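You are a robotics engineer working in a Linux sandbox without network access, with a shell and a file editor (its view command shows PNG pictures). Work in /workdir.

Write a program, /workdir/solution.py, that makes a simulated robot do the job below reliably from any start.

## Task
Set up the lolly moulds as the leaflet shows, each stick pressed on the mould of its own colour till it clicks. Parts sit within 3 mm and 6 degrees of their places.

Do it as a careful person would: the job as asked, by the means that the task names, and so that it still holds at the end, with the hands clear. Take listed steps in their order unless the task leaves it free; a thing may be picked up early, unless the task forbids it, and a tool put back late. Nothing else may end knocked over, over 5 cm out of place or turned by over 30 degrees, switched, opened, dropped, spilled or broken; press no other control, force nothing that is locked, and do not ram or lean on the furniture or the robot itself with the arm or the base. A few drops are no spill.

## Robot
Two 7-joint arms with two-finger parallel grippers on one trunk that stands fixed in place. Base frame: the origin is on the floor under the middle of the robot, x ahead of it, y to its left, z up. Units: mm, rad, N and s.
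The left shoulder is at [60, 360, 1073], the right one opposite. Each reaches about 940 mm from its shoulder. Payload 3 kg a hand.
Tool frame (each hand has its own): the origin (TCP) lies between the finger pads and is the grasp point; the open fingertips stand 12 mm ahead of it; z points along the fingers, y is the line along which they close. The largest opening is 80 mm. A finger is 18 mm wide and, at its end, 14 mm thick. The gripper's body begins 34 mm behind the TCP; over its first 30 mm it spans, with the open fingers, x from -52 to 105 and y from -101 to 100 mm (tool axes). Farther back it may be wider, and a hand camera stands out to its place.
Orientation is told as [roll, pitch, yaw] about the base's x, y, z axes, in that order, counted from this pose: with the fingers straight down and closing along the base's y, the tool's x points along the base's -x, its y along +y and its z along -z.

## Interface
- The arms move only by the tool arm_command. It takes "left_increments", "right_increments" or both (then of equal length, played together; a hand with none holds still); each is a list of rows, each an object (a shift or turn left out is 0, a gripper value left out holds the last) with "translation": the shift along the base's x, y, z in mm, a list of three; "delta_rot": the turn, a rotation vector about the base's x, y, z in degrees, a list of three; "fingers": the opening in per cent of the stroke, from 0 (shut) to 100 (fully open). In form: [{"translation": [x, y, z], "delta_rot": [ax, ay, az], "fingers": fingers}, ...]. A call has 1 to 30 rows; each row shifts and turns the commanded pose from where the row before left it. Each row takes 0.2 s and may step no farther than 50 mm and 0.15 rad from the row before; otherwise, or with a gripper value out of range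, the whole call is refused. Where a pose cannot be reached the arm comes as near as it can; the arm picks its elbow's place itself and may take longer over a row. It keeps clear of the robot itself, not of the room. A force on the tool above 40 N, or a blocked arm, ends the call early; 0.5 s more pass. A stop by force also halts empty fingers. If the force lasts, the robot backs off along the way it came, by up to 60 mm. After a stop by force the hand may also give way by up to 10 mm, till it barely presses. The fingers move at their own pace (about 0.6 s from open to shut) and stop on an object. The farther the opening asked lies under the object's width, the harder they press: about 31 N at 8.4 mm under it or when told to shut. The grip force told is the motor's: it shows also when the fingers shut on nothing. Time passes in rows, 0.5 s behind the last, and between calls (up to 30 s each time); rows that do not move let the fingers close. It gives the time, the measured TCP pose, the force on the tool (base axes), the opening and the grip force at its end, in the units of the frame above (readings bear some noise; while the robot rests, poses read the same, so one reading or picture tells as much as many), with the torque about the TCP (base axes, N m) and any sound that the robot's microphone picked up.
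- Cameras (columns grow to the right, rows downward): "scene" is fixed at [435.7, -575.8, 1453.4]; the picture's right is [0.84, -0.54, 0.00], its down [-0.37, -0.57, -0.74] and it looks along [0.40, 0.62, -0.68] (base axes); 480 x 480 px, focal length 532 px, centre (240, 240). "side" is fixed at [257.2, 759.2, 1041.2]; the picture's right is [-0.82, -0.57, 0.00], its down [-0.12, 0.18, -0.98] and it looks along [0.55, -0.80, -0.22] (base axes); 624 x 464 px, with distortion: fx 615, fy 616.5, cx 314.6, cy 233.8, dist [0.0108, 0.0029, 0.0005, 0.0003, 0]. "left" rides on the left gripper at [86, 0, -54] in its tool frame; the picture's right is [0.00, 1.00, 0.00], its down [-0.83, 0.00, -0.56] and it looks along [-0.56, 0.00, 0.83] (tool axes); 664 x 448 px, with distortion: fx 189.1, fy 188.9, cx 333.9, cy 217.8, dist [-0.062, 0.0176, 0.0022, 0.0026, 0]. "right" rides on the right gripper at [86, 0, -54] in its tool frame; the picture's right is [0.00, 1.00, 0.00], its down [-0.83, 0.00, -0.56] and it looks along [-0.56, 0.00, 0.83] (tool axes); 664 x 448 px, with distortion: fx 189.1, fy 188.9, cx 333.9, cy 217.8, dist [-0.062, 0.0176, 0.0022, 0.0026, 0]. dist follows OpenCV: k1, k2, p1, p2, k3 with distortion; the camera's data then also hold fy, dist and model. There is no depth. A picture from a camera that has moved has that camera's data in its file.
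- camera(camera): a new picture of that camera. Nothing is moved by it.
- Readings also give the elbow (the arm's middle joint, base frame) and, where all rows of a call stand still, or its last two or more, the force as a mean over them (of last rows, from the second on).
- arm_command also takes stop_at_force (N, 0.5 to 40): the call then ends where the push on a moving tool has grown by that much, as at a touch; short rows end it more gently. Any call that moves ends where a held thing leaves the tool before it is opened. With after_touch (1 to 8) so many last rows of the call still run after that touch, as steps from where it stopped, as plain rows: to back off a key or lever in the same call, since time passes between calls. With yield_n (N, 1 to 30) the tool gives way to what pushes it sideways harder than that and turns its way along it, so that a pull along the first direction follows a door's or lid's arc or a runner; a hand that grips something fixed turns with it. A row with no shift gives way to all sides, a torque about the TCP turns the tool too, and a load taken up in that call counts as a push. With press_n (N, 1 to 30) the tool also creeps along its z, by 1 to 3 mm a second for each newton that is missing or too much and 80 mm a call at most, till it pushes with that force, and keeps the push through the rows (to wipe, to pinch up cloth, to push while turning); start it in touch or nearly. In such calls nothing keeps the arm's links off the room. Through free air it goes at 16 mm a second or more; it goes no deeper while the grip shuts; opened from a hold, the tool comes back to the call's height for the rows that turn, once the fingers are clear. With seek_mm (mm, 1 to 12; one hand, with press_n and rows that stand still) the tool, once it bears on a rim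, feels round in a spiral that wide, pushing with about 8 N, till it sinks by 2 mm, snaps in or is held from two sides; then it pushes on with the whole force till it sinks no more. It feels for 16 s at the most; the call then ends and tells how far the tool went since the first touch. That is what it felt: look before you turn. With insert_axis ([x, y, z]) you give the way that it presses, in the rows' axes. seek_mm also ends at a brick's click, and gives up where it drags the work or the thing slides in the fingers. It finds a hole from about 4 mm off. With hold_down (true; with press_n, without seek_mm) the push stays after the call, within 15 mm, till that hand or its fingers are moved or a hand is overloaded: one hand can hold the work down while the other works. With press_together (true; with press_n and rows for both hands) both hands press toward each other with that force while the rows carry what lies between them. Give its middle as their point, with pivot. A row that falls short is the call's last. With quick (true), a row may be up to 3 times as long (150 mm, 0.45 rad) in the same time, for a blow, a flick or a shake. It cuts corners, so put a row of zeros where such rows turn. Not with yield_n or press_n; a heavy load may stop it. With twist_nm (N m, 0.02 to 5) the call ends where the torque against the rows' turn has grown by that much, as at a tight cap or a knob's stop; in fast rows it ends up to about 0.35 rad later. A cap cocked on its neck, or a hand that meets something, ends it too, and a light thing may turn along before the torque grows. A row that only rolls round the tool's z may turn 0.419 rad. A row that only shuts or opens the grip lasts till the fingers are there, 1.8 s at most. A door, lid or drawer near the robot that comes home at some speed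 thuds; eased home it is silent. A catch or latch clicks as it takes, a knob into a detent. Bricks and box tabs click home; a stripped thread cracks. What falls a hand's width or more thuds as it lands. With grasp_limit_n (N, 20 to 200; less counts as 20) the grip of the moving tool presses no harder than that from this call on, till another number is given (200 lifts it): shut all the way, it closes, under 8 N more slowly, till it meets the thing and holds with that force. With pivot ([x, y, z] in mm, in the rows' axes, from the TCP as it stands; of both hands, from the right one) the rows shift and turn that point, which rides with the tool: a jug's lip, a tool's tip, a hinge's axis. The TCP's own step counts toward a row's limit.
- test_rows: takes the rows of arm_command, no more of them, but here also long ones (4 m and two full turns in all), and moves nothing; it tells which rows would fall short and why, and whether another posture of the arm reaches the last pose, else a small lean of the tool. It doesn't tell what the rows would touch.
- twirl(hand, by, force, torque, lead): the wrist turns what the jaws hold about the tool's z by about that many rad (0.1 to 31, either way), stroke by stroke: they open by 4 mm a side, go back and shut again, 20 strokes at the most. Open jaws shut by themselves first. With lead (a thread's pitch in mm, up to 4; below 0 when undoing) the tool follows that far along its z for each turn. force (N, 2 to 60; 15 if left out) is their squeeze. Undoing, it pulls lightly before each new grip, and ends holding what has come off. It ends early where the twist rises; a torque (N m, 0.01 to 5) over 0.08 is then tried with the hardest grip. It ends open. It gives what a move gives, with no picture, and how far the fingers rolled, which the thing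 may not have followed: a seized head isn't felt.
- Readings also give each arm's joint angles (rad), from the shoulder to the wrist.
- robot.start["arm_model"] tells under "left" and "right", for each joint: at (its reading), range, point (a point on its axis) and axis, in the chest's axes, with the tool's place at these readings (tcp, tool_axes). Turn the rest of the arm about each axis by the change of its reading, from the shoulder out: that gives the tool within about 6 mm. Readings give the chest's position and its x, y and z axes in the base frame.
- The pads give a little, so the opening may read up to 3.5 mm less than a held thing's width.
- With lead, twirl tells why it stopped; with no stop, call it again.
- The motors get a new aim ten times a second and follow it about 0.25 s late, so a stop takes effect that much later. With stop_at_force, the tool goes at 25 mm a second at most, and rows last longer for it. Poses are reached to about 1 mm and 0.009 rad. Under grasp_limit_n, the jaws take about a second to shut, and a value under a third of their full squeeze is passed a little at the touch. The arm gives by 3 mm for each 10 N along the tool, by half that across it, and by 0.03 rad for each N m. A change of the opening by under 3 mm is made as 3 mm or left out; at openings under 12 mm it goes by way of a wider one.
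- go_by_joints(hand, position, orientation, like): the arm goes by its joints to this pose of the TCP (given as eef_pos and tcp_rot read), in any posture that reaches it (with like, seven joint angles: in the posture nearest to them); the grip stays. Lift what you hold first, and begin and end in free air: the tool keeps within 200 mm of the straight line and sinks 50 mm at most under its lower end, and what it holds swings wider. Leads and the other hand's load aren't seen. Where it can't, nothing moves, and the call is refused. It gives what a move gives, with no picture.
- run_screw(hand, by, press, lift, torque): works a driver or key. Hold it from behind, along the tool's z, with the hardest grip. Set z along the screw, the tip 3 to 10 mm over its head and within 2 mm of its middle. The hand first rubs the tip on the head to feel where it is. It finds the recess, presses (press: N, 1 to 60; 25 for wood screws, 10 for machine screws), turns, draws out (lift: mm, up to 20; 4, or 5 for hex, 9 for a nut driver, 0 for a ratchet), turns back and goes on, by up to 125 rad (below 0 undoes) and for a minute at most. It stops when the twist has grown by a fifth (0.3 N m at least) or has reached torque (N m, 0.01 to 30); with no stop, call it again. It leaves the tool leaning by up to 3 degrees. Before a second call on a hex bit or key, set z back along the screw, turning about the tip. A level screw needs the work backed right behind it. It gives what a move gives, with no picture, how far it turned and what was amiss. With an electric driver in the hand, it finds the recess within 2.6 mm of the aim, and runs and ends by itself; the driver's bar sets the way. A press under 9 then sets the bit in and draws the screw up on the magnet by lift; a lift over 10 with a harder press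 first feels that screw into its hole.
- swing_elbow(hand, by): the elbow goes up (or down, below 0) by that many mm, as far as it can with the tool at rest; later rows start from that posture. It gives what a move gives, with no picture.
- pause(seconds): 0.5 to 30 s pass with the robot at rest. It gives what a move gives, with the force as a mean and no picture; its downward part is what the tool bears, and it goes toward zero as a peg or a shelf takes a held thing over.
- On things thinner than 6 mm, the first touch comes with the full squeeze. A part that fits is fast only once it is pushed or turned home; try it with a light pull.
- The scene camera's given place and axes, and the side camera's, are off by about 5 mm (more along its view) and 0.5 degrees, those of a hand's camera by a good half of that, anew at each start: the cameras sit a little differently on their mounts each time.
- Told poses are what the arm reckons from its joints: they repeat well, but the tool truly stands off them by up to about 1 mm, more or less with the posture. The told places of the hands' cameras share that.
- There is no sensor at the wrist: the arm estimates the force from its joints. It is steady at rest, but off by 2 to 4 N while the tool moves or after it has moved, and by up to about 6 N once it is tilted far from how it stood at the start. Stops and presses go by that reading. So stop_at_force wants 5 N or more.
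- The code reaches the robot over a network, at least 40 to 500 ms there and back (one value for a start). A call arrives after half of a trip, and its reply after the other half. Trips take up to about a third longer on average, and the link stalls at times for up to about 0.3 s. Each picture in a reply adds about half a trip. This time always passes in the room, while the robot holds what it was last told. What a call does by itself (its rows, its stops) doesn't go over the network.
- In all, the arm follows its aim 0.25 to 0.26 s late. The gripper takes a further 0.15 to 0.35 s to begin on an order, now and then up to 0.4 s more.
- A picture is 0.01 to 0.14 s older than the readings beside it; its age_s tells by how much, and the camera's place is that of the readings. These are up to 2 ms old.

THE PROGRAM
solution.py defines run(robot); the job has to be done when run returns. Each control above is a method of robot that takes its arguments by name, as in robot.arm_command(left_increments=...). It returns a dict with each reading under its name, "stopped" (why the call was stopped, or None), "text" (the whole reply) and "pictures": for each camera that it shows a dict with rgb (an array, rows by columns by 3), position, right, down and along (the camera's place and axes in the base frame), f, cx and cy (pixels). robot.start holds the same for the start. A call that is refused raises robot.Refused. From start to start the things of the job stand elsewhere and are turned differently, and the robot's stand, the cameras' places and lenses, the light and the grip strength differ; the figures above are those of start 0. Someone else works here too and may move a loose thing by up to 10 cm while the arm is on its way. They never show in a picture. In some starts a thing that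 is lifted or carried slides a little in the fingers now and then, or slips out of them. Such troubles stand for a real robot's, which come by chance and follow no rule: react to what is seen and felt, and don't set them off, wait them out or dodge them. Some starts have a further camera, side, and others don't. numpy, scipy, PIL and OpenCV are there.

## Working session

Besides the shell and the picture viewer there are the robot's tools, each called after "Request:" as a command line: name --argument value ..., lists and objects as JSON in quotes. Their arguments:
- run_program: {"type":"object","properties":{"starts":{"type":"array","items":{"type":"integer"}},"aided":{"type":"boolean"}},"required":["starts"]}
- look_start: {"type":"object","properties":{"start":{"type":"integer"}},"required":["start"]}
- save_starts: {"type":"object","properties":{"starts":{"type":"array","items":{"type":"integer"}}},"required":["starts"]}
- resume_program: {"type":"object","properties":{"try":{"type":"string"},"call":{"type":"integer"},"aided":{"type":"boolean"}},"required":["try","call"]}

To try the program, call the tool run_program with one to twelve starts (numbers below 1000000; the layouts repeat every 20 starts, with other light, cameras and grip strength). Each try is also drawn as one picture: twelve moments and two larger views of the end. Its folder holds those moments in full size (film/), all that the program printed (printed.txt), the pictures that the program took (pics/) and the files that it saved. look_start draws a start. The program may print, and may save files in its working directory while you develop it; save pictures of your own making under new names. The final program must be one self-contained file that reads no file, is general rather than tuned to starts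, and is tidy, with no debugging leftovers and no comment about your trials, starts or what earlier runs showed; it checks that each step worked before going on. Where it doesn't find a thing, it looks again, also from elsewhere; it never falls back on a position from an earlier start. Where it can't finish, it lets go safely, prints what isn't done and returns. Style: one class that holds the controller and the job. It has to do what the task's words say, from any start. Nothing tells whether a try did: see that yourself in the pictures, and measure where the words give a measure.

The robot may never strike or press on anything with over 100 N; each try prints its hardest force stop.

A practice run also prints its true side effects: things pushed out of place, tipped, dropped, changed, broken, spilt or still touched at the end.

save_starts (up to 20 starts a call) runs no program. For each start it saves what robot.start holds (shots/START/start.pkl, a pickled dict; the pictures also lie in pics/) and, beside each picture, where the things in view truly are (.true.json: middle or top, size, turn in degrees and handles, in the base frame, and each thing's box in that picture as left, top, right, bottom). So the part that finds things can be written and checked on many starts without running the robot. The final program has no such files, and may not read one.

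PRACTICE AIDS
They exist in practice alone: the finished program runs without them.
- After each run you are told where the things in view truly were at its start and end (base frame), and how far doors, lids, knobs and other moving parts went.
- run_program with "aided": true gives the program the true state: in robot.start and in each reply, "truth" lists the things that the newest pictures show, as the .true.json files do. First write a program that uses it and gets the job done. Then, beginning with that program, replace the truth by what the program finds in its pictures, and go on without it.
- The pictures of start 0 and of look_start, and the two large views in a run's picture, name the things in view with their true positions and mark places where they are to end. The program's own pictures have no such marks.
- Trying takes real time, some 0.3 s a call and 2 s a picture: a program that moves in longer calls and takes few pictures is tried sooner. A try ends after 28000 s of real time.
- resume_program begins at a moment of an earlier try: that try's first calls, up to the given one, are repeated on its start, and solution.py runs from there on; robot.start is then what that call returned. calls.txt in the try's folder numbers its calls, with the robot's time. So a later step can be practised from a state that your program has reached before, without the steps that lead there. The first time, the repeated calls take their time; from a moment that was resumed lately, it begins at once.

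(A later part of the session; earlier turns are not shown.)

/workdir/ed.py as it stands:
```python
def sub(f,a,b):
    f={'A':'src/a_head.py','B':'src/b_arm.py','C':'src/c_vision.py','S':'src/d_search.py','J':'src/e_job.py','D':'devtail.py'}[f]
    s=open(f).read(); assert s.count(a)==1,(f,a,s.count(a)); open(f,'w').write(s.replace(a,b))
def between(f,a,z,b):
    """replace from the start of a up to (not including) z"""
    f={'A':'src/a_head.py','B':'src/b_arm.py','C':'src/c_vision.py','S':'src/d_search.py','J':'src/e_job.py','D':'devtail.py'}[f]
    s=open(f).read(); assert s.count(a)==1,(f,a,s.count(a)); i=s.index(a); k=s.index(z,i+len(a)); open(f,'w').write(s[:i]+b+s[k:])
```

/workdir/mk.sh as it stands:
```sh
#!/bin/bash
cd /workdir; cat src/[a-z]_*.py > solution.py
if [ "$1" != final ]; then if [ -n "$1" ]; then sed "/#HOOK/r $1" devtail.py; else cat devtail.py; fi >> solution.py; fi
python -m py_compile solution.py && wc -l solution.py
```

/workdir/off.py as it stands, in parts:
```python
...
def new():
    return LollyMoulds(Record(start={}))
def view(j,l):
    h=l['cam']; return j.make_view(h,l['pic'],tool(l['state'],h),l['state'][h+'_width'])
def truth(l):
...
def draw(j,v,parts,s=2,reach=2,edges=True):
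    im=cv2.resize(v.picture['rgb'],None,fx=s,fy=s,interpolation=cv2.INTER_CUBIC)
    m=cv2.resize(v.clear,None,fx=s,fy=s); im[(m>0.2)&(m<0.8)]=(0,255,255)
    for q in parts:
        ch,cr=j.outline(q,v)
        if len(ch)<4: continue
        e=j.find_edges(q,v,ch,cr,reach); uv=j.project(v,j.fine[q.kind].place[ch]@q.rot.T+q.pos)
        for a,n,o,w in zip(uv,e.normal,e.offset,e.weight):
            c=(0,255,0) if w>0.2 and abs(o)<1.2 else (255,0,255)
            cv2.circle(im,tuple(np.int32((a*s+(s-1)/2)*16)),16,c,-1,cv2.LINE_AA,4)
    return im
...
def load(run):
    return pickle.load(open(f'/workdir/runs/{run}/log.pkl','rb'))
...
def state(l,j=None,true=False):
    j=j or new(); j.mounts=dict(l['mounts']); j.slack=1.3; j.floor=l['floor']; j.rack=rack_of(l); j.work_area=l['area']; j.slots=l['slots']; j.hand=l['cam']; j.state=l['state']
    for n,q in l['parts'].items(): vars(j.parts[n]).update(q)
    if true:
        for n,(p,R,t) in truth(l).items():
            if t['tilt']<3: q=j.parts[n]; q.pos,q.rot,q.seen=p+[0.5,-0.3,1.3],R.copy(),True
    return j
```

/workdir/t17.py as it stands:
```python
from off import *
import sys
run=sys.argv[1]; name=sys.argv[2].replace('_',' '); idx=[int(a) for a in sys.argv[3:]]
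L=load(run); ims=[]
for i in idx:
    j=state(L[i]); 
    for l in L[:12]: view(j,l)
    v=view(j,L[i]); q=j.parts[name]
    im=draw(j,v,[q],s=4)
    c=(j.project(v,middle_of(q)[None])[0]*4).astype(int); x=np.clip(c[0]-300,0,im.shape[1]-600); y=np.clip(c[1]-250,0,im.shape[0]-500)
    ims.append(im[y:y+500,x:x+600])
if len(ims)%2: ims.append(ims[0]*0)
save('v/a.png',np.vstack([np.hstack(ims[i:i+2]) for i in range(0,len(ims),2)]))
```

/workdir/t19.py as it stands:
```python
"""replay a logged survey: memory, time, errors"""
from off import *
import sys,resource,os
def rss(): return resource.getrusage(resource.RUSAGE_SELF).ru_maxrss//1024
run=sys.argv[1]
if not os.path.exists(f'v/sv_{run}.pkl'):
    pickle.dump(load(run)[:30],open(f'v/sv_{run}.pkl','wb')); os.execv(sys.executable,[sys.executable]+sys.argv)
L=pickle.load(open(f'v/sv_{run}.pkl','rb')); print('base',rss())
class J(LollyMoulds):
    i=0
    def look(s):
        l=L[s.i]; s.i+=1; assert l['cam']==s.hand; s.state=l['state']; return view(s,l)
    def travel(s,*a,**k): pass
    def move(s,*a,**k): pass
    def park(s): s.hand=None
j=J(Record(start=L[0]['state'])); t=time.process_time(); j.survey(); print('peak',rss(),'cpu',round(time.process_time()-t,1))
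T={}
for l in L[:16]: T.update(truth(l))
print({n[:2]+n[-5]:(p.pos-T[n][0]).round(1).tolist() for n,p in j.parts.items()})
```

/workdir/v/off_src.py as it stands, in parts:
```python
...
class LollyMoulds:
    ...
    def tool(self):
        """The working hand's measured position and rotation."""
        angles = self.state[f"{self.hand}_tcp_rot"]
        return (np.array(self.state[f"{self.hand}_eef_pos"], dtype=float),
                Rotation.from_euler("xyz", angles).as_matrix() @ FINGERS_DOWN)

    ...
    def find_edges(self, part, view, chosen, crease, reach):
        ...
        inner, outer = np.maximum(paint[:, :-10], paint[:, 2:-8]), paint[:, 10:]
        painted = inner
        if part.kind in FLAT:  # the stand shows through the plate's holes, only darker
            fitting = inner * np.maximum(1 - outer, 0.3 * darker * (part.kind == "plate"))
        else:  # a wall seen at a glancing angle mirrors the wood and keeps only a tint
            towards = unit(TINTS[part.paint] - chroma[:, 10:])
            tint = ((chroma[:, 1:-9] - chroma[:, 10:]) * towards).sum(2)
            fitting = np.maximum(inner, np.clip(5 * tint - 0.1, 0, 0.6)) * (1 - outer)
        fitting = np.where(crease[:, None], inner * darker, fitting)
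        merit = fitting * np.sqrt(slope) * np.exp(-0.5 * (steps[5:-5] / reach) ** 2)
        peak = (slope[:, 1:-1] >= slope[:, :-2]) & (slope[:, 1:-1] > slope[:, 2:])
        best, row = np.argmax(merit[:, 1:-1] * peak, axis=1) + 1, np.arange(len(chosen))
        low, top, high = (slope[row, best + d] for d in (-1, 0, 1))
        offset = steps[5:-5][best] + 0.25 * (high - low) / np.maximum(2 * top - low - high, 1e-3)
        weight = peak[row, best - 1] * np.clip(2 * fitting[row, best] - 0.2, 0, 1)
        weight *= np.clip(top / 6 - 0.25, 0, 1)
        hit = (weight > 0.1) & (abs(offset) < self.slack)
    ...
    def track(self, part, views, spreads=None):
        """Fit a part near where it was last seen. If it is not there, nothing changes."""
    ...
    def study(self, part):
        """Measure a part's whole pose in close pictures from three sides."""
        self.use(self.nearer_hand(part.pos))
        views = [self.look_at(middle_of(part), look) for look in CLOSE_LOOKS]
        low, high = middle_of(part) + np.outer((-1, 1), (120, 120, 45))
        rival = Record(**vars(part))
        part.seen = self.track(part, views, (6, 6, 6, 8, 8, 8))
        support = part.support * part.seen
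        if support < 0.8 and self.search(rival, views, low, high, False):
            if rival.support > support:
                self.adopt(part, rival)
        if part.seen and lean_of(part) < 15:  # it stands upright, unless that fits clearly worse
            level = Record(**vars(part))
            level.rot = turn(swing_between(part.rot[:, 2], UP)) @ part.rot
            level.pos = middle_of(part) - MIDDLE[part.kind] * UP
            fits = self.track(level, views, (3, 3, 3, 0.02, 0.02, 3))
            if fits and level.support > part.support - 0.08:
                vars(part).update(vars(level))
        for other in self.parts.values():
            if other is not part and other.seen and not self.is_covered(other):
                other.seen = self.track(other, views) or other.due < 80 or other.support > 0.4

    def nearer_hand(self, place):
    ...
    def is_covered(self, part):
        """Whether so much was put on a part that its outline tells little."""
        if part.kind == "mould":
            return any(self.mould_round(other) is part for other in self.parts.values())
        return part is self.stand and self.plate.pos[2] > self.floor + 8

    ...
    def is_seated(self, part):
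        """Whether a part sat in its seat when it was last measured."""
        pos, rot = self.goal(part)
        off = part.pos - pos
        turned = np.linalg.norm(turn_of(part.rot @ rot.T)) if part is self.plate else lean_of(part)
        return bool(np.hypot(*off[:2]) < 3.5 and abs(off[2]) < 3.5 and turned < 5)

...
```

View /workdir/v/a.png

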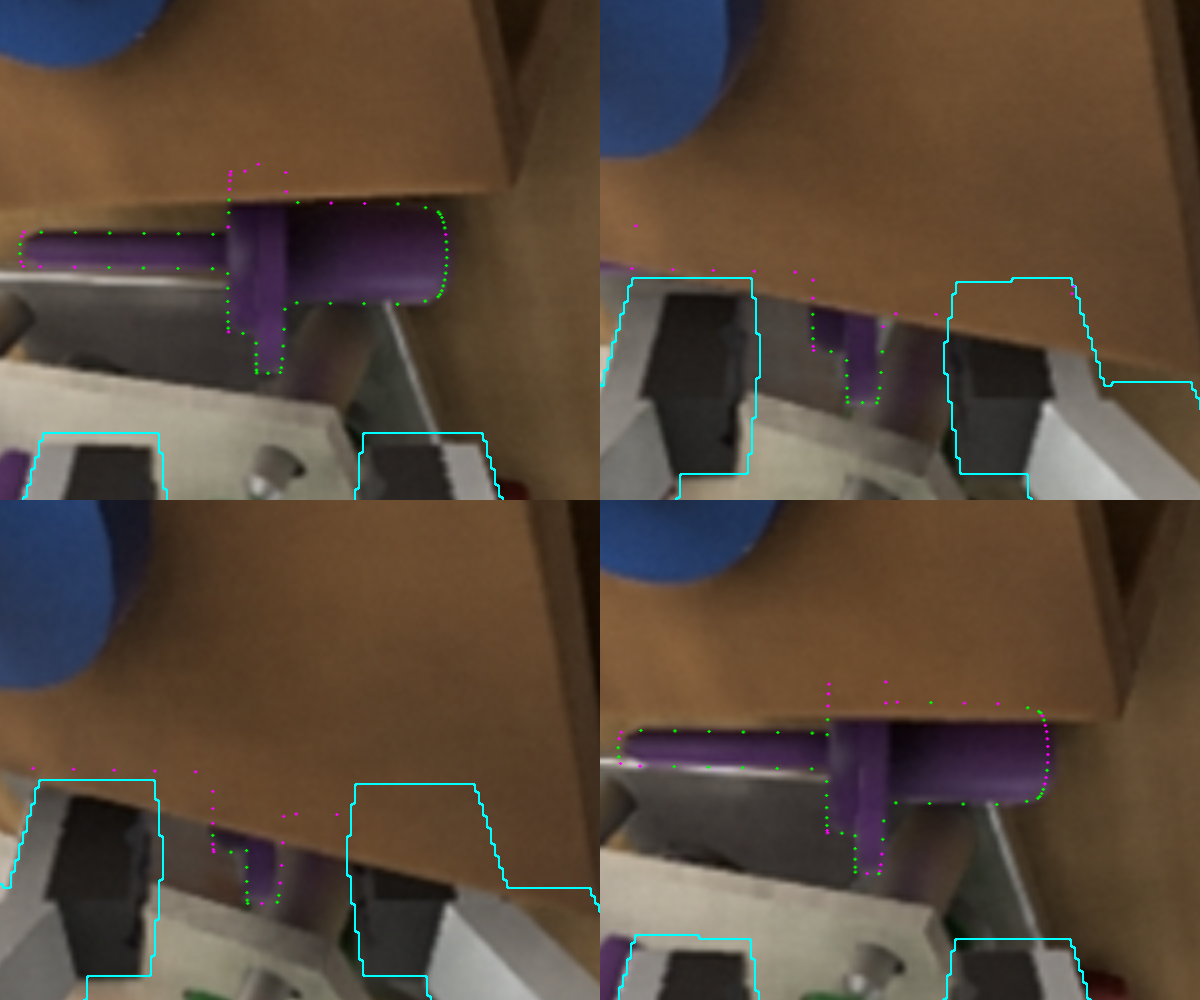

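```bash
cd /workdir && python - <<'E'
from ed import *
sub('S','''                other.seen = self.track(other, views) or other.due < 80 or other.support > 0.4
''','''                near = np.linalg.norm(other.pos - part.pos) < 190
                trial = other if near else Record(**vars(other))  # from afar, only see that it is there
                other.seen = self.track(trial, views) or trial.due < 80 or trial.support > 0.4
''')
sub('S','''Record(**vars(other))  # from afar, only see that it is there''','''Record(**vars(other))  # too far off to be measured''')
sub('J','''        """Whether a part sat in its seat when it was last measured."""''','''        """Whether a part sits level at its seat's height, which it can do only in its seat."""''')
sub('J','np.hypot(*off[:2]) < 3.5 and','np.hypot(*off[:2]) < 7 and')
s=open('off.py').read().replace("im=cv2.resize(v.picture['rgb'],","im=cv2.resize(v.picture['rgb'][:380],"); open('off.py','w').write(s)
E
python t17.py 020_start100 yellow_mould 46 45
```

```text
(no output)
```

View /workdir/v/a.png

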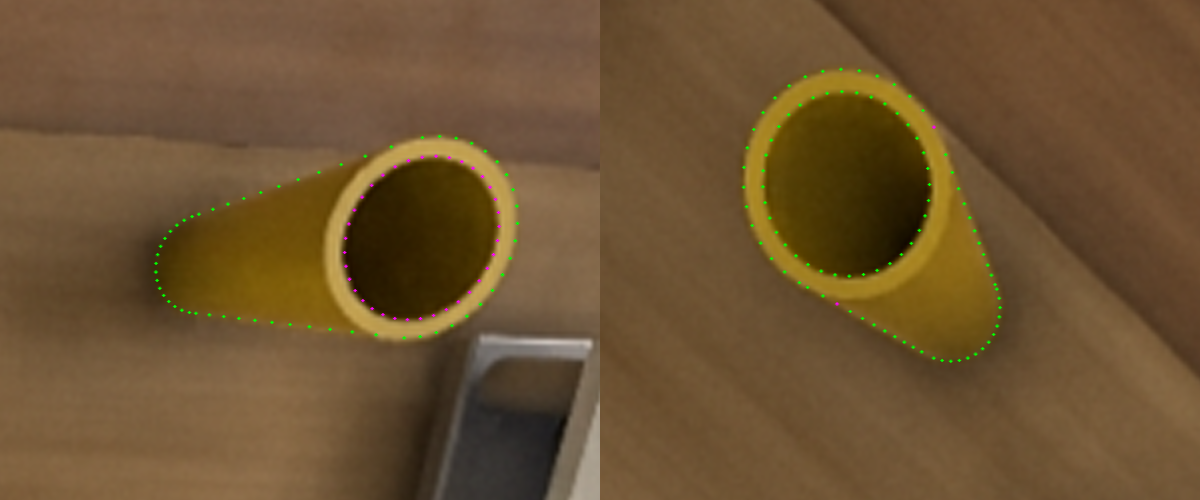

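```bash
cd /workdir && python - <<'E'
from ed import *
sub('C','fitting = np.where(crease[:, None], inner * darker, fitting)','fitting = np.where(crease[:, None], np.maximum(inner, 0.35) * darker, fitting)  # rims gleam')
E
cat > t20.py <<'E'
"""track all unoccluded standing parts in every logged view: worst supports and errors"""
from off import *
import sys
for run in sys.argv[1:]:
    L=load(run); j=new(); res=[]
    for l in L[:16]: view(j,l)
    for i,l in enumerate(L):
        if i<18: continue
        state(l,j); v=view(j,l); T=truth(l)
        for n,q in j.parts.items():
            if n in T and q.kind in('mould','stick') and T[n][2]['tilt']<2 and np.linalg.norm(q.pos-T[n][0])<3.5 and np.linalg.norm(q.pos-v.tool[0])<150 and not j.is_covered(q):
                t=Record(**vars(q)); j.track(t,[v])
                if t.due>=14: res.append((round(t.support,2),int(t.due),i,n,round(float(np.linalg.norm((t.pos-T[n][0])[:2])),1)))
    res.sort(); print(run,len(res),[(float(a),*b) for a,*b in res[:5]],'err95',np.percentile([r[4] for r in res],[50,95,100]))
E
python t20.py 020_start100 020_start116 020_start124 020_start117; python t19.py 020_start117
```

```text
020_start100 247 [(0.7, 66, 42, 'blue mould', 1.3), (0.79, 19, 79, 'yellow mould', 0.3), (0.8, 45, 90, 'red stick', 0.8), (0.86, 28, 100, 'green stick', 0.2), (0.86, 86, 58, 'yellow mould', 0.3)] err95 [0.7 1.3 1.8]
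020_start116 254 [(0.63, 68, 73, 'red mould', 0.9), (0.65, 34, 109, 'yellow stick', 0.4), (0.79, 14, 53, 'orange mould', 1.6), (0.84, 55, 93, 'yellow stick', 1.8), (0.85, 27, 110, 'yellow stick', 3.1)] err95 [1.  1.6 3.1]
020_start124 263 [(0.8, 50, 90, 'red stick', 0.6), (0.84, 37, 92, 'green stick', 1.0), (0.84, 70, 63, 'red mould', 1.0), (0.87, 23, 20, 'green mould', 0.9), (0.87, 38, 76, 'orange stick', 0.5)] err95 [0.7 1.5 1.8]
020_start117 275 [(0.75, 16, 65, 'orange mould', 0.7), (0.76, 34, 105, 'yellow stick', 0.8), (0.76, 37, 113, 'green stick', 0.6), (0.81, 32, 107, 'blue stick', 1.3), (0.82, 92, 32, 'purple mould', 1.1)] err95 [1.3 2.3 4. ]
base 110
peak 301 cpu 19.4
{'plp': [0.7, -1.3, -0.2], 'sts': [-1.5, -1.8, 2.0], 'rem': [0.9, -0.8, -0.3], 'orm': [0.6, -1.0, -0.1], 'yem': [0.6, -1.3, 0.2], 'grm': [0.7, -0.9, -0.4], 'blm': [0.7, -1.0, -0.1], 'pum': [0.7, -1.0, -0.1], 'res': [-1.2, 0.3, 1.6], 'ors': [-1.0, 0.4, 1.8], 'yes': [-1.5, 0.4, 2.5], 'grs': [-1.2, 0.3, 2.2], 'bls': [-1.7, 0.6, 1.9], 'pus': [-1.7, 0.3, 2.0]}
```

```bash
cd /workdir && ./mk.sh final && awk 'length>100' solution.py; cp solution.py v/final_021.py
```

```text
1461 solution.py
```

Request:
run_program --starts '[2001,2002,2005,2006,2007,2008,2009,2010,2014,2015]'

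```text
start 2001: the program ran to its end; ended at 505 s after 368 calls; force stops 0; side effects: none; picture: runs/021_start2001/film.png
truly, at the start (base frame, mm): holed lolly plate middle [685.0, 313.0, 744.0], turned -90.0 degrees; red lolly mould middle [867.0, 363.0, 763.0], turned -90.0 degrees; yellow lolly mould middle [867.0, 223.0, 763.0], turned -90.0 degrees; green lolly mould middle [797.0, 363.0, 763.0], turned -90.0 degrees; blue lolly mould middle [867.0, 293.0, 763.0], turned -90.0 degrees; orange lolly mould middle [797.0, 293.0, 763.0], turned -90.0 degrees; purple lolly mould middle [797.0, 223.0, 763.0], turned -90.0 degrees; red lolly stick middle [796.0, -247.0, 775.0], turned -90.0 degrees; yellow lolly stick middle [714.0, -319.0, 775.0], turned -90.0 degrees; green lolly stick middle [796.0, -319.0, 775.0], turned -90.0 degrees; blue lolly stick middle [714.0, -175.0, 775.0], turned -90.0 degrees; orange lolly stick middle [796.0, -175.0, 775.0], turned -90.0 degrees; purple lolly stick middle [714.0, -247.0, 775.0], turned -90.0 degrees; fridge door middle [463.0, 894.0, 933.0], turned to 0.0 degrees (shut 0.0, open 120.0); lolly board middle [755.0, 43.0, 750.0], turned -90.0 degrees; lolly stand middle [777.0, 33.0, 755.0], turned -90.0 degrees
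truly, at the end (base frame, mm): holed lolly plate middle [785.0, 33.0, 780.0], turned -90.0 degrees; red lolly mould middle [750.0, 97.0, 771.0], turned -131.0 degrees; yellow lolly mould middle [750.0, 34.0, 771.0], turned -113.0 degrees; green lolly mould middle [750.0, -29.0, 771.0], turned -95.0 degrees; blue lolly mould middle [820.0, 96.0, 771.0], turned -85.0 degrees; orange lolly mould middle [822.0, 34.0, 771.0], turned -163.0 degrees; purple lolly mould middle [821.0, -29.0, 771.0], turned -154.0 degrees; red lolly stick middle [750.0, 97.0, 801.0], turned -85.0 degrees; yellow lolly stick middle [750.0, 34.0, 800.0], turned -62.0 degrees; green lolly stick middle [750.0, -29.0, 799.0], turned -64.0 degrees; blue lolly stick middle [821.0, 96.0, 800.0], turned -69.0 degrees; orange lolly stick middle [822.0, 34.0, 800.0], turned -79.0 degrees; purple lolly stick middle [821.0, -29.0, 800.0], turned -82.0 degrees
truly, parts that move: fridge door turns from 0 (shut) to 120 (open) degrees: 0 at the start, 0 to 0 on the way, 0 at the end
Done: the plate, six moulds and six sticks are in place.

start 2002: the program ran to its end; ended at 808 s after 516 calls; force stops 0; side effects: none; picture: runs/021_start2002/film.png
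truly, at the start (base frame, mm): holed lolly plate middle [685.0, 313.0, 744.0], turned -90.0 degrees; red lolly mould middle [867.0, 363.0, 763.0], turned -90.0 degrees; yellow lolly mould middle [867.0, 223.0, 763.0], turned -90.0 degrees; green lolly mould middle [797.0, 363.0, 763.0], turned -90.0 degrees; blue lolly mould middle [867.0, 293.0, 763.0], turned -90.0 degrees; orange lolly mould middle [797.0, 293.0, 763.0], turned -90.0 degrees; purple lolly mould middle [797.0, 223.0, 763.0], turned -90.0 degrees; red lolly stick middle [796.0, -247.0, 775.0], turned -90.0 degrees; yellow lolly stick middle [714.0, -319.0, 775.0], turned -90.0 degrees; green lolly stick middle [796.0, -319.0, 775.0], turned -90.0 degrees; blue lolly stick middle [714.0, -175.0, 775.0], turned -90.0 degrees; orange lolly stick middle [796.0, -175.0, 775.0], turned -90.0 degrees; purple lolly stick middle [714.0, -247.0, 775.0], turned -90.0 degrees; fridge door middle [463.0, 894.0, 933.0], turned to 0.0 degrees (shut 0.0, open 120.0)
truly, at the end (base frame, mm): holed lolly plate middle [785.0, 33.0, 780.0], turned -90.0 degrees; red lolly mould middle [748.0, 95.0, 771.0], turned -143.0 degrees; yellow lolly mould middle [749.0, 33.0, 771.0], turned -110.0 degrees; green lolly mould middle [748.0, -31.0, 771.0], turned -97.0 degrees; blue lolly mould middle [821.0, 95.0, 771.0], turned -90.0 degrees; orange lolly mould middle [822.0, 33.0, 771.0], turned -154.0 degrees; purple lolly mould middle [820.0, -30.0, 771.0], turned -153.0 degrees; red lolly stick middle [748.0, 95.0, 800.0], turned -72.0 degrees; yellow lolly stick middle [749.0, 33.0, 800.0], turned -67.0 degrees; green lolly stick middle [748.0, -31.0, 800.0], turned -64.0 degrees; blue lolly stick middle [821.0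, 95.0, 800.0], turned -77.0 degrees; orange lolly stick middle [822.0, 33.0, 800.0], turned -59.0 degrees; purple lolly stick middle [820.0, -30.0, 800.0], turned -30.0 degrees
truly, parts that move: fridge door turns from 0 (shut) to 120 (open) degrees: 0 at the start, 0 to 0 on the way, 0 at the end
Trouble: the plate left the fingers.
Trouble: the blue mould left the fingers.
Trouble: the red mould left the fingers.
Trouble: the purple stick left the fingers.
Done: the plate, six moulds and six sticks are in place.

start 2005: the program ran to its end; ended at 492 s after 396 calls; force stops 0; side effects: none; picture: runs/021_start2005/film.png
truly, at the start (base frame, mm): holed lolly plate middle [685.0, 313.0, 744.0], turned -90.0 degrees; red lolly mould middle [867.0, 363.0, 763.0], turned -90.0 degrees; yellow lolly mould middle [867.0, 223.0, 763.0], turned -90.0 degrees; green lolly mould middle [797.0, 363.0, 763.0], turned -90.0 degrees; blue lolly mould middle [867.0, 293.0, 763.0], turned -90.0 degrees; orange lolly mould middle [797.0, 293.0, 763.0], turned -90.0 degrees; purple lolly mould middle [797.0, 223.0, 763.0], turned -90.0 degrees; red lolly stick middle [796.0, -247.0, 775.0], turned -90.0 degrees; yellow lolly stick middle [714.0, -319.0, 775.0], turned -90.0 degrees; green lolly stick middle [796.0, -319.0, 775.0], turned -90.0 degrees; blue lolly stick middle [714.0, -175.0, 775.0], turned -90.0 degrees; orange lolly stick middle [796.0, -175.0, 775.0], turned -90.0 degrees; purple lolly stick middle [714.0, -247.0, 775.0], turned -90.0 degrees; lolly stand middle [777.0, 33.0, 755.0], turned -90.0 degrees
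truly, at the end (base frame, mm): holed lolly plate middle [785.0, 32.0, 780.0], turned -90.0 degrees; red lolly mould middle [749.0, 95.0, 771.0], turned -130.0 degrees; yellow lolly mould middle [749.0, 32.0, 771.0], turned -113.0 degrees; green lolly mould middle [749.0, -31.0, 771.0], turned -98.0 degrees; blue lolly mould middle [822.0, 95.0, 771.0], turned -94.0 degrees; orange lolly mould middle [821.0, 33.0, 771.0], turned -156.0 degrees; purple lolly mould middle [821.0, -31.0, 771.0], turned -154.0 degrees; red lolly stick middle [750.0, 95.0, 800.0], turned -65.0 degrees; yellow lolly stick middle [749.0, 32.0, 800.0], turned -62.0 degrees; green lolly stick middle [749.0, -31.0, 800.0], turned -64.0 degrees; blue lolly stick middle [822.0, 95.0, 800.0], turned -75.0 degrees; orange lolly stick middle [821.0, 33.0, 800.0], turned -77.0 degrees; purple lolly stick middle [821.0, -31.0, 800.0], turned -79.0 degrees
Trouble: the plate left the fingers.
Done: the plate, six moulds and six sticks are in place.

start 2006: the program ran to its end; ended at 584 s after 367 calls; force stops 0; side effects: none; picture: runs/021_start2006/film.png
truly, at the start (base frame, mm): holed lolly plate middle [685.0, 313.0, 744.0], turned -90.0 degrees; red lolly mould middle [867.0, 363.0, 763.0], turned -90.0 degrees; yellow lolly mould middle [867.0, 223.0, 763.0], turned -90.0 degrees; green lolly mould middle [797.0, 363.0, 763.0], turned -90.0 degrees; blue lolly mould middle [867.0, 293.0, 763.0], turned -90.0 degrees; orange lolly mould middle [797.0, 293.0, 763.0], turned -90.0 degrees; purple lolly mould middle [797.0, 223.0, 763.0], turned -90.0 degrees; red lolly stick middle [796.0, -247.0, 775.0], turned -90.0 degrees; yellow lolly stick middle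 [714.0, -319.0, 775.0], turned -90.0 degrees; green lolly stick middle [796.0, -319.0, 775.0], turned -90.0 degrees; blue lolly stick middle [714.0, -175.0, 775.0], turned -90.0 degrees; orange lolly stick middle [796.0, -175.0, 775.0], turned -90.0 degrees; purple lolly stick middle [714.0, -247.0, 775.0], turned -90.0 degrees; lolly board middle [755.0, 43.0, 750.0], turned -90.0 degrees; lolly stand middle [777.0, 33.0, 755.0], turned -90.0 degrees
truly, at the end (base frame, mm): holed lolly plate middle [785.0, 33.0, 780.0], turned -90.0 degrees; red lolly mould middle [749.0, 96.0, 771.0], turned -134.0 degrees; yellow lolly mould middle [750.0, 33.0, 771.0], turned -108.0 degrees; green lolly mould middle [749.0, -30.0, 771.0], turned -92.0 degrees; blue lolly mould middle [821.0, 95.0, 771.0], turned -91.0 degrees; orange lolly mould middle [821.0, 34.0, 771.0], turned -162.0 degrees; purple lolly mould middle [822.0, -30.0, 771.0], turned -148.0 degrees; red lolly stick middle [749.0, 96.0, 800.0], turned -64.0 degrees; yellow lolly stick middle [750.0, 33.0, 800.0], turned -61.0 degrees; green lolly stick middle [749.0, -30.0, 799.0], turned -66.0 degrees; blue lolly stick middle [821.0, 95.0, 800.0], turned -63.0 degrees; orange lolly stick middle [821.0, 34.0, 800.0], turned -85.0 degrees; purple lolly stick middle [822.0, -30.0, 800.0], turned -71.0 degrees
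Done: the plate, six moulds and six sticks are in place.

start 2007: the program ran to its end; ended at 527 s after 374 calls; force stops 0; side effects: none; picture: runs/021_start2007/film.png
truly, at the start (base frame, mm): holed lolly plate middle [685.0, 313.0, 744.0], turned -90.0 degrees; red lolly mould middle [867.0, 363.0, 763.0], turned -90.0 degrees; yellow lolly mould middle [867.0, 223.0, 763.0], turned -90.0 degrees; green lolly mould middle [797.0, 363.0, 763.0], turned -90.0 degrees; blue lolly mould middle [867.0, 293.0, 763.0], turned -90.0 degrees; orange lolly mould middle [797.0, 293.0, 763.0], turned -90.0 degrees; purple lolly mould middle [797.0, 223.0, 763.0], turned -90.0 degrees; red lolly stick middle [796.0, -247.0, 775.0], turned -90.0 degrees; yellow lolly stick middle [714.0, -319.0, 775.0], turned -90.0 degrees; green lolly stick middle [796.0, -319.0, 775.0], turned -90.0 degrees; blue lolly stick middle [714.0, -175.0, 775.0], turned -90.0 degrees; orange lolly stick middle [796.0, -175.0, 775.0], turned -90.0 degrees; purple lolly stick middle [714.0, -247.0, 775.0], turned -90.0 degrees; lolly board middle [755.0, 43.0, 750.0], turned -90.0 degrees; lolly stand middle [777.0, 33.0, 755.0], turned -90.0 degrees
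truly, at the end (base frame, mm): holed lolly plate middle [785.0, 32.0, 780.0], turned -90.0 degrees; red lolly mould middle [749.0, 96.0, 771.0], turned -136.0 degrees; yellow lolly mould middle [748.0, 32.0, 771.0], turned -113.0 degrees; green lolly mould middle [749.0, -31.0, 771.0], turned -101.0 degrees; blue lolly mould middle [822.0, 95.0, 771.0], turned -90.0 degrees; orange lolly mould middle [821.0, 33.0, 771.0], turned -153.0 degrees; purple lolly mould middle [822.0, -31.0, 771.0], turned -164.0 degrees; red lolly stick middle [749.0, 96.0, 800.0], turned -64.0 degrees; yellow lolly stick middle [748.0, 32.0, 800.0], turned -54.0 degrees; green lolly stick middle [749.0, -31.0, 799.0], turned -65.0 degrees; blue lolly stick middle [822.0, 95.0, 800.0], turned -76.0 degrees; orange lolly stick middle [821.0, 33.0, 800.0], turned -75.0 degrees; purple lolly stick middle [822.0, -31.0, 799.0], turned -81.0 degrees
Done: the plate, six moulds and six sticks are in place.

start 2008: the program ran to its end; ended at 467 s after 373 calls; force stops 0; side effects: none; picture: runs/021_start2008/film.png
truly, at the start (base frame, mm): holed lolly plate middle [685.0, 313.0, 744.0], turned -90.0 degrees; red lolly mould middle [867.0, 363.0, 763.0], turned -90.0 degrees; yellow lolly mould middle [867.0, 223.0, 763.0], turned -90.0 degrees; green lolly mould middle [797.0, 363.0, 763.0], turned -90.0 degrees; blue lolly mould middle [867.0, 293.0, 763.0], turned -90.0 degrees; orange lolly mould middle [797.0, 293.0, 763.0], turned -90.0 degrees; purple lolly mould middle [797.0, 223.0, 763.0], turned -90.0 degrees; red lolly stick middle [796.0, -247.0, 775.0], turned -90.0 degrees; yellow lolly stick middle [714.0, -319.0, 775.0], turned -90.0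 degrees; green lolly stick middle [796.0, -319.0, 775.0], turned -90.0 degrees; blue lolly stick middle [714.0, -175.0, 775.0], turned -90.0 degrees; orange lolly stick middle [796.0, -175.0, 775.0], turned -90.0 degrees; purple lolly stick middle [714.0, -247.0, 775.0], turned -90.0 degrees; fridge door middle [463.0, 894.0, 933.0], turned to 0.0 degrees (shut 0.0, open 120.0); lolly board middle [755.0, 43.0, 750.0], turned -90.0 degrees
truly, at the end (base frame, mm): holed lolly plate middle [785.0, 33.0, 780.0], turned -90.0 degrees; red lolly mould middle [750.0, 97.0, 771.0], turned -130.0 degrees; yellow lolly mould middle [749.0, 33.0, 771.0], turned -106.0 degrees; green lolly mould middle [749.0, -31.0, 771.0], turned -93.0 degrees; blue lolly mould middle [822.0, 95.0, 771.0], turned -89.0 degrees; orange lolly mould middle [821.0, 32.0, 771.0], turned -153.0 degrees; purple lolly mould middle [821.0, -31.0, 771.0], turned -158.0 degrees; red lolly stick middle [750.0, 97.0, 800.0], turned -54.0 degrees; yellow lolly stick middle [749.0, 33.0, 800.0], turned -60.0 degrees; green lolly stick middle [749.0, -31.0, 799.0], turned -67.0 degrees; blue lolly stick middle [822.0, 95.0, 800.0], turned -73.0 degrees; orange lolly stick middle [821.0, 32.0, 800.0], turned -78.0 degrees; purple lolly stick middle [821.0, -30.0, 800.0], turned -84.0 degrees
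truly, parts that move: fridge door turns from 0 (shut) to 120 (open) degrees: 0 at the start, 0 to 0 on the way, 0 at the end
Done: the plate, six moulds and six sticks are in place.

start 2009: the program ran to its end; ended at 465 s after 375 calls; force stops 0; side effects: none; picture: runs/021_start2009/film.png
truly, at the start (base frame, mm): holed lolly plate middle [685.0, 313.0, 744.0], turned -90.0 degrees; red lolly mould middle [867.0, 363.0, 763.0], turned -90.0 degrees; yellow lolly mould middle [867.0, 223.0, 763.0], turned -90.0 degrees; green lolly mould middle [797.0, 363.0, 763.0], turned -90.0 degrees; blue lolly mould middle [867.0, 293.0, 763.0], turned -90.0 degrees; orange lolly mould middle [797.0, 293.0, 763.0], turned -90.0 degrees; purple lolly mould middle [797.0, 223.0, 763.0], turned -90.0 degrees; red lolly stick middle [796.0, -247.0, 775.0], turned -90.0 degrees; yellow lolly stick middle [714.0, -319.0, 775.0], turned -90.0 degrees; green lolly stick middle [796.0, -319.0, 775.0], turned -90.0 degrees; blue lolly stick middle [714.0, -175.0, 775.0], turned -90.0 degrees; orange lolly stick middle [796.0, -175.0, 775.0], turned -90.0 degrees; purple lolly stick middle [714.0, -247.0, 775.0], turned -90.0 degrees; lolly board middle [755.0, 43.0, 750.0], turned -90.0 degrees; lolly stand middle [777.0, 33.0, 755.0], turned -90.0 degrees
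truly, at the end (base frame, mm): holed lolly plate middle [785.0, 32.0, 780.0], turned -90.0 degrees; red lolly mould middle [749.0, 95.0, 771.0], turned -136.0 degrees; yellow lolly mould middle [748.0, 33.0, 771.0], turned -113.0 degrees; green lolly mould middle [749.0, -31.0, 771.0], turned -90.0 degrees; blue lolly mould middle [822.0, 95.0, 771.0], turned -104.0 degrees; orange lolly mould middle [822.0, 32.0, 771.0], turned -158.0 degrees; purple lolly mould middle [820.0, -31.0, 771.0], turned -149.0 degrees; red lolly stick middle [749.0, 95.0, 800.0], turned -68.0 degrees; yellow lolly stick middle [748.0, 33.0, 800.0], turned -61.0 degrees; green lolly stick middle [749.0, -31.0, 801.0], turned -68.0 degrees; blue lolly stick middle [822.0, 95.0, 800.0], turned -70.0 degrees; orange lolly stick middle [822.0, 32.0, 800.0], turned -74.0 degrees; purple lolly stick middle [820.0, -31.0, 799.0], turned -79.0 degrees
Done: the plate, six moulds and six sticks are in place.

start 2010: the program ran to its end; ended at 506 s after 401 calls; force stops 0; side effects: none; picture: runs/021_start2010/film.png
truly, at the start (base frame, mm): holed lolly plate middle [685.0, 313.0, 744.0], turned -90.0 degrees; red lolly mould middle [867.0, 363.0, 763.0], turned -90.0 degrees; yellow lolly mould middle [867.0, 223.0, 763.0], turned -90.0 degrees; green lolly mould middle [797.0, 363.0, 763.0], turned -90.0 degrees; blue lolly mould middle [867.0, 293.0, 763.0], turned -90.0 degrees; orange lolly mould middle [797.0, 293.0, 763.0], turned -90.0 degrees; purple lolly mould middle [797.0, 223.0, 763.0], turned -90.0 degrees; red lolly stick middle [796.0, -247.0, 775.0], turned -90.0 degrees; yellow lolly stick middle [714.0, -319.0, 775.0], turned -90.0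 degrees; green lolly stick middle [796.0, -319.0, 775.0], turned -90.0 degrees; blue lolly stick middle [714.0, -175.0, 775.0], turned -90.0 degrees; orange lolly stick middle [796.0, -175.0, 775.0], turned -90.0 degrees; purple lolly stick middle [714.0, -247.0, 775.0], turned -90.0 degrees; lolly board middle [755.0, 43.0, 750.0], turned -90.0 degrees; lolly stand middle [777.0, 33.0, 755.0], turned -90.0 degrees
truly, at the end (base frame, mm): holed lolly plate middle [785.0, 33.0, 780.0], turned -90.0 degrees; red lolly mould middle [749.0, 96.0, 771.0], turned -125.0 degrees; yellow lolly mould middle [749.0, 33.0, 771.0], turned -106.0 degrees; green lolly mould middle [748.0, -29.0, 771.0], turned -93.0 degrees; blue lolly mould middle [821.0, 96.0, 771.0], turned -90.0 degrees; orange lolly mould middle [822.0, 32.0, 771.0], turned -156.0 degrees; purple lolly mould middle [820.0, -30.0, 771.0], turned -158.0 degrees; red lolly stick middle [749.0, 96.0, 800.0], turned -86.0 degrees; yellow lolly stick middle [749.0, 33.0, 800.0], turned -67.0 degrees; green lolly stick middle [748.0, -29.0, 800.0], turned -53.0 degrees; blue lolly stick middle [821.0, 96.0, 800.0], turned -74.0 degrees; orange lolly stick middle [822.0, 32.0, 799.0], turned -78.0 degrees; purple lolly stick middle [820.0, -30.0, 800.0], turned -65.0 degrees
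Trouble: the plate left the fingers.
Done: the plate, six moulds and six sticks are in place.

start 2014: the program ran to its end; ended at 509 s after 367 calls; force stops 0; side effects: none; picture: runs/021_start2014/film.png
truly, at the start (base frame, mm): holed lolly plate middle [685.0, 313.0, 744.0], turned -90.0 degrees; red lolly mould middle [867.0, 363.0, 763.0], turned -90.0 degrees; yellow lolly mould middle [867.0, 223.0, 763.0], turned -90.0 degrees; green lolly mould middle [797.0, 363.0, 763.0], turned -90.0 degrees; blue lolly mould middle [867.0, 293.0, 763.0], turned -90.0 degrees; orange lolly mould middle [797.0, 293.0, 763.0], turned -90.0 degrees; purple lolly mould middle [797.0, 223.0, 763.0], turned -90.0 degrees; red lolly stick middle [796.0, -247.0, 775.0], turned -90.0 degrees; yellow lolly stick middle [714.0, -319.0, 775.0], turned -90.0 degrees; green lolly stick middle [796.0, -319.0, 775.0], turned -90.0 degrees; blue lolly stick middle [714.0, -175.0, 775.0], turned -90.0 degrees; orange lolly stick middle [796.0, -175.0, 775.0], turned -90.0 degrees; purple lolly stick middle [714.0, -247.0, 775.0], turned -90.0 degrees; lolly board middle [755.0, 43.0, 750.0], turned -90.0 degrees; lolly stand middle [777.0, 33.0, 755.0], turned -90.0 degrees
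truly, at the end (base frame, mm): holed lolly plate middle [785.0, 33.0, 780.0], turned -90.0 degrees; red lolly mould middle [750.0, 97.0, 771.0], turned -129.0 degrees; yellow lolly mould middle [748.0, 33.0, 771.0], turned -108.0 degrees; green lolly mould middle [750.0, -30.0, 771.0], turned -97.0 degrees; blue lolly mould middle [822.0, 96.0, 771.0], turned -91.0 degrees; orange lolly mould middle [821.0, 33.0, 771.0], turned -159.0 degrees; purple lolly mould middle [821.0, -31.0, 771.0], turned -151.0 degrees; red lolly stick middle [749.0, 97.0, 800.0], turned -72.0 degrees; yellow lolly stick middle [748.0, 33.0, 800.0], turned -63.0 degrees; green lolly stick middle [750.0, -30.0, 800.0], turned -64.0 degrees; blue lolly stick middle [822.0, 96.0, 800.0], turned -77.0 degrees; orange lolly stick middle [821.0, 33.0, 800.0], turned -83.0 degrees; purple lolly stick middle [821.0, -31.0, 799.0], turned -65.0 degrees
Done: the plate, six moulds and six sticks are in place.

start 2015: the program ran to its end; ended at 511 s after 382 calls; force stops 0; side effects: none; picture: runs/021_start2015/film.png
truly, at the start (base frame, mm): holed lolly plate middle [685.0, 313.0, 744.0], turned -90.0 degrees; red lolly mould middle [867.0, 363.0, 763.0], turned -90.0 degrees; yellow lolly mould middle [867.0, 223.0, 763.0], turned -90.0 degrees; green lolly mould middle [797.0, 363.0, 763.0], turned -90.0 degrees; blue lolly mould middle [867.0, 293.0, 763.0], turned -90.0 degrees; orange lolly mould middle [797.0, 293.0, 763.0], turned -90.0 degrees; purple lolly mould middle [797.0, 223.0, 763.0], turned -90.0 degrees; red lolly stick middle [796.0, -247.0, 775.0], turned -90.0 degrees; yellow lolly stick middle [714.0, -319.0, 775.0], turned -90.0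 degrees; green lolly stick middle [796.0, -319.0, 775.0], turned -90.0 degrees; blue lolly stick middle [714.0, -175.0, 775.0], turned -90.0 degrees; orange lolly stick middle [796.0, -175.0, 775.0], turned -90.0 degrees; purple lolly stick middle [714.0, -247.0, 775.0], turned -90.0 degrees; lolly board middle [755.0, 43.0, 750.0], turned -90.0 degrees; lolly stand middle [777.0, 33.0, 755.0], turned -90.0 degrees
truly, at the end (base frame, mm): holed lolly plate middle [786.0, 32.0, 780.0], turned -90.0 degrees; red lolly mould middle [750.0, 96.0, 771.0], turned -135.0 degrees; yellow lolly mould middle [749.0, 32.0, 771.0], turned -114.0 degrees; green lolly mould middle [750.0, -30.0, 771.0], turned -91.0 degrees; blue lolly mould middle [822.0, 96.0, 771.0], turned -92.0 degrees; orange lolly mould middle [821.0, 33.0, 771.0], turned -161.0 degrees; purple lolly mould middle [822.0, -30.0, 771.0], turned -159.0 degrees; red lolly stick middle [750.0, 96.0, 801.0], turned -84.0 degrees; yellow lolly stick middle [749.0, 32.0, 799.0], turned -67.0 degrees; green lolly stick middle [750.0, -30.0, 800.0], turned -63.0 degrees; blue lolly stick middle [822.0, 96.0, 800.0], turned -55.0 degrees; orange lolly stick middle [821.0, 33.0, 800.0], turned -77.0 degrees; purple lolly stick middle [822.0, -30.0, 800.0], turned -85.0 degrees
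Done: the plate, six moulds and six sticks are in place.
```

View /workdir/runs/021_start2002/film.png

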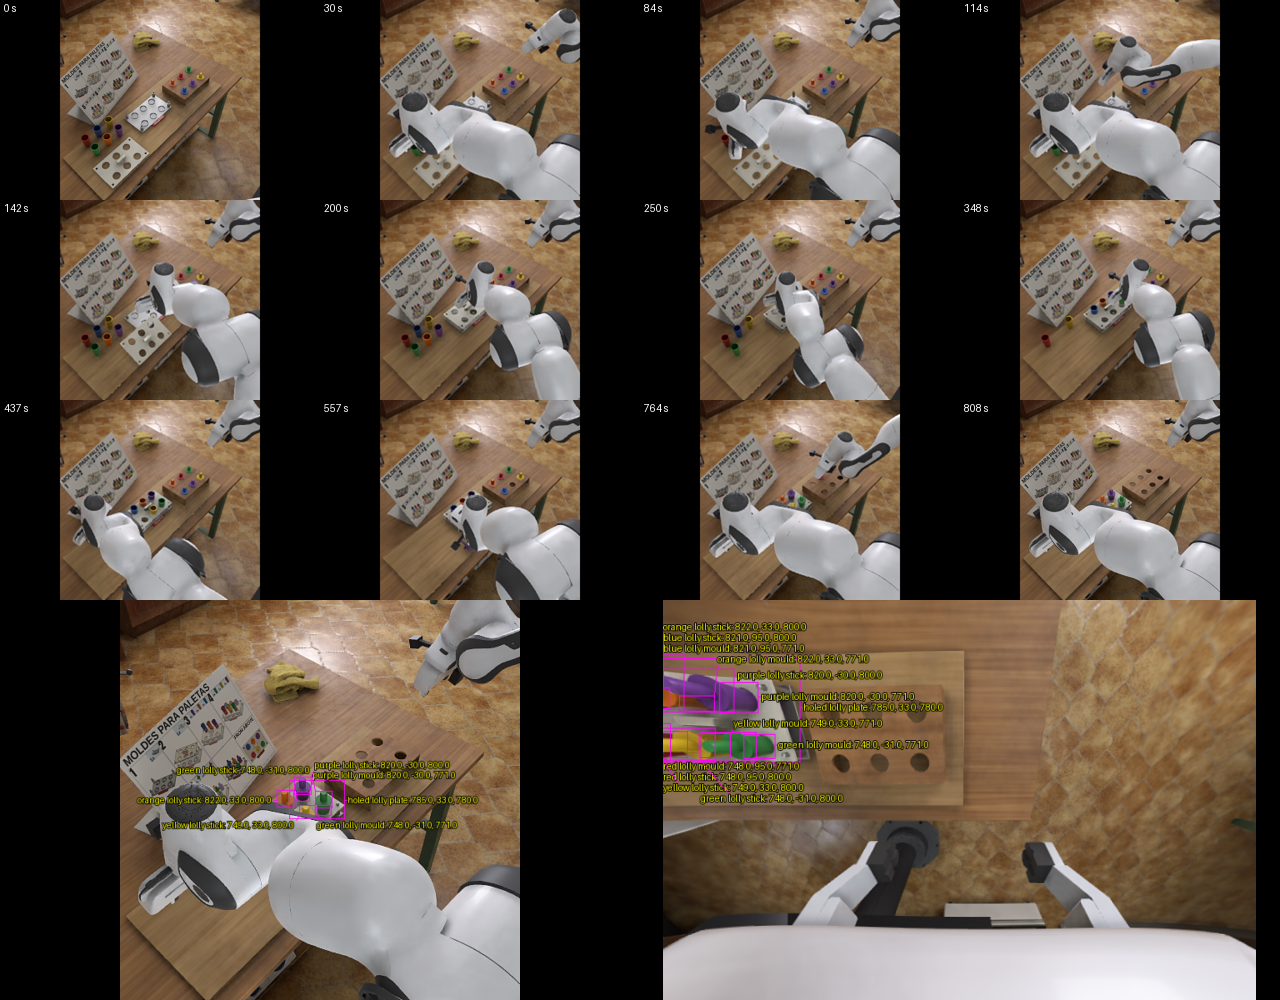

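```bash
cd /workdir; ls runs/021_start2002/pics | sed -n '38,46p'; du -sh runs
```

```text
050_right.png
053_right.json
053_right.png
055_right.json
055_right.png
058_right.json
058_right.png
063_left.json
063_left.png
5.4G	runs
```

```bash
cd /workdir && cp -r src v/src_021 && ./mk.sh h_drop.py
```

```text
1559 solution.py
```

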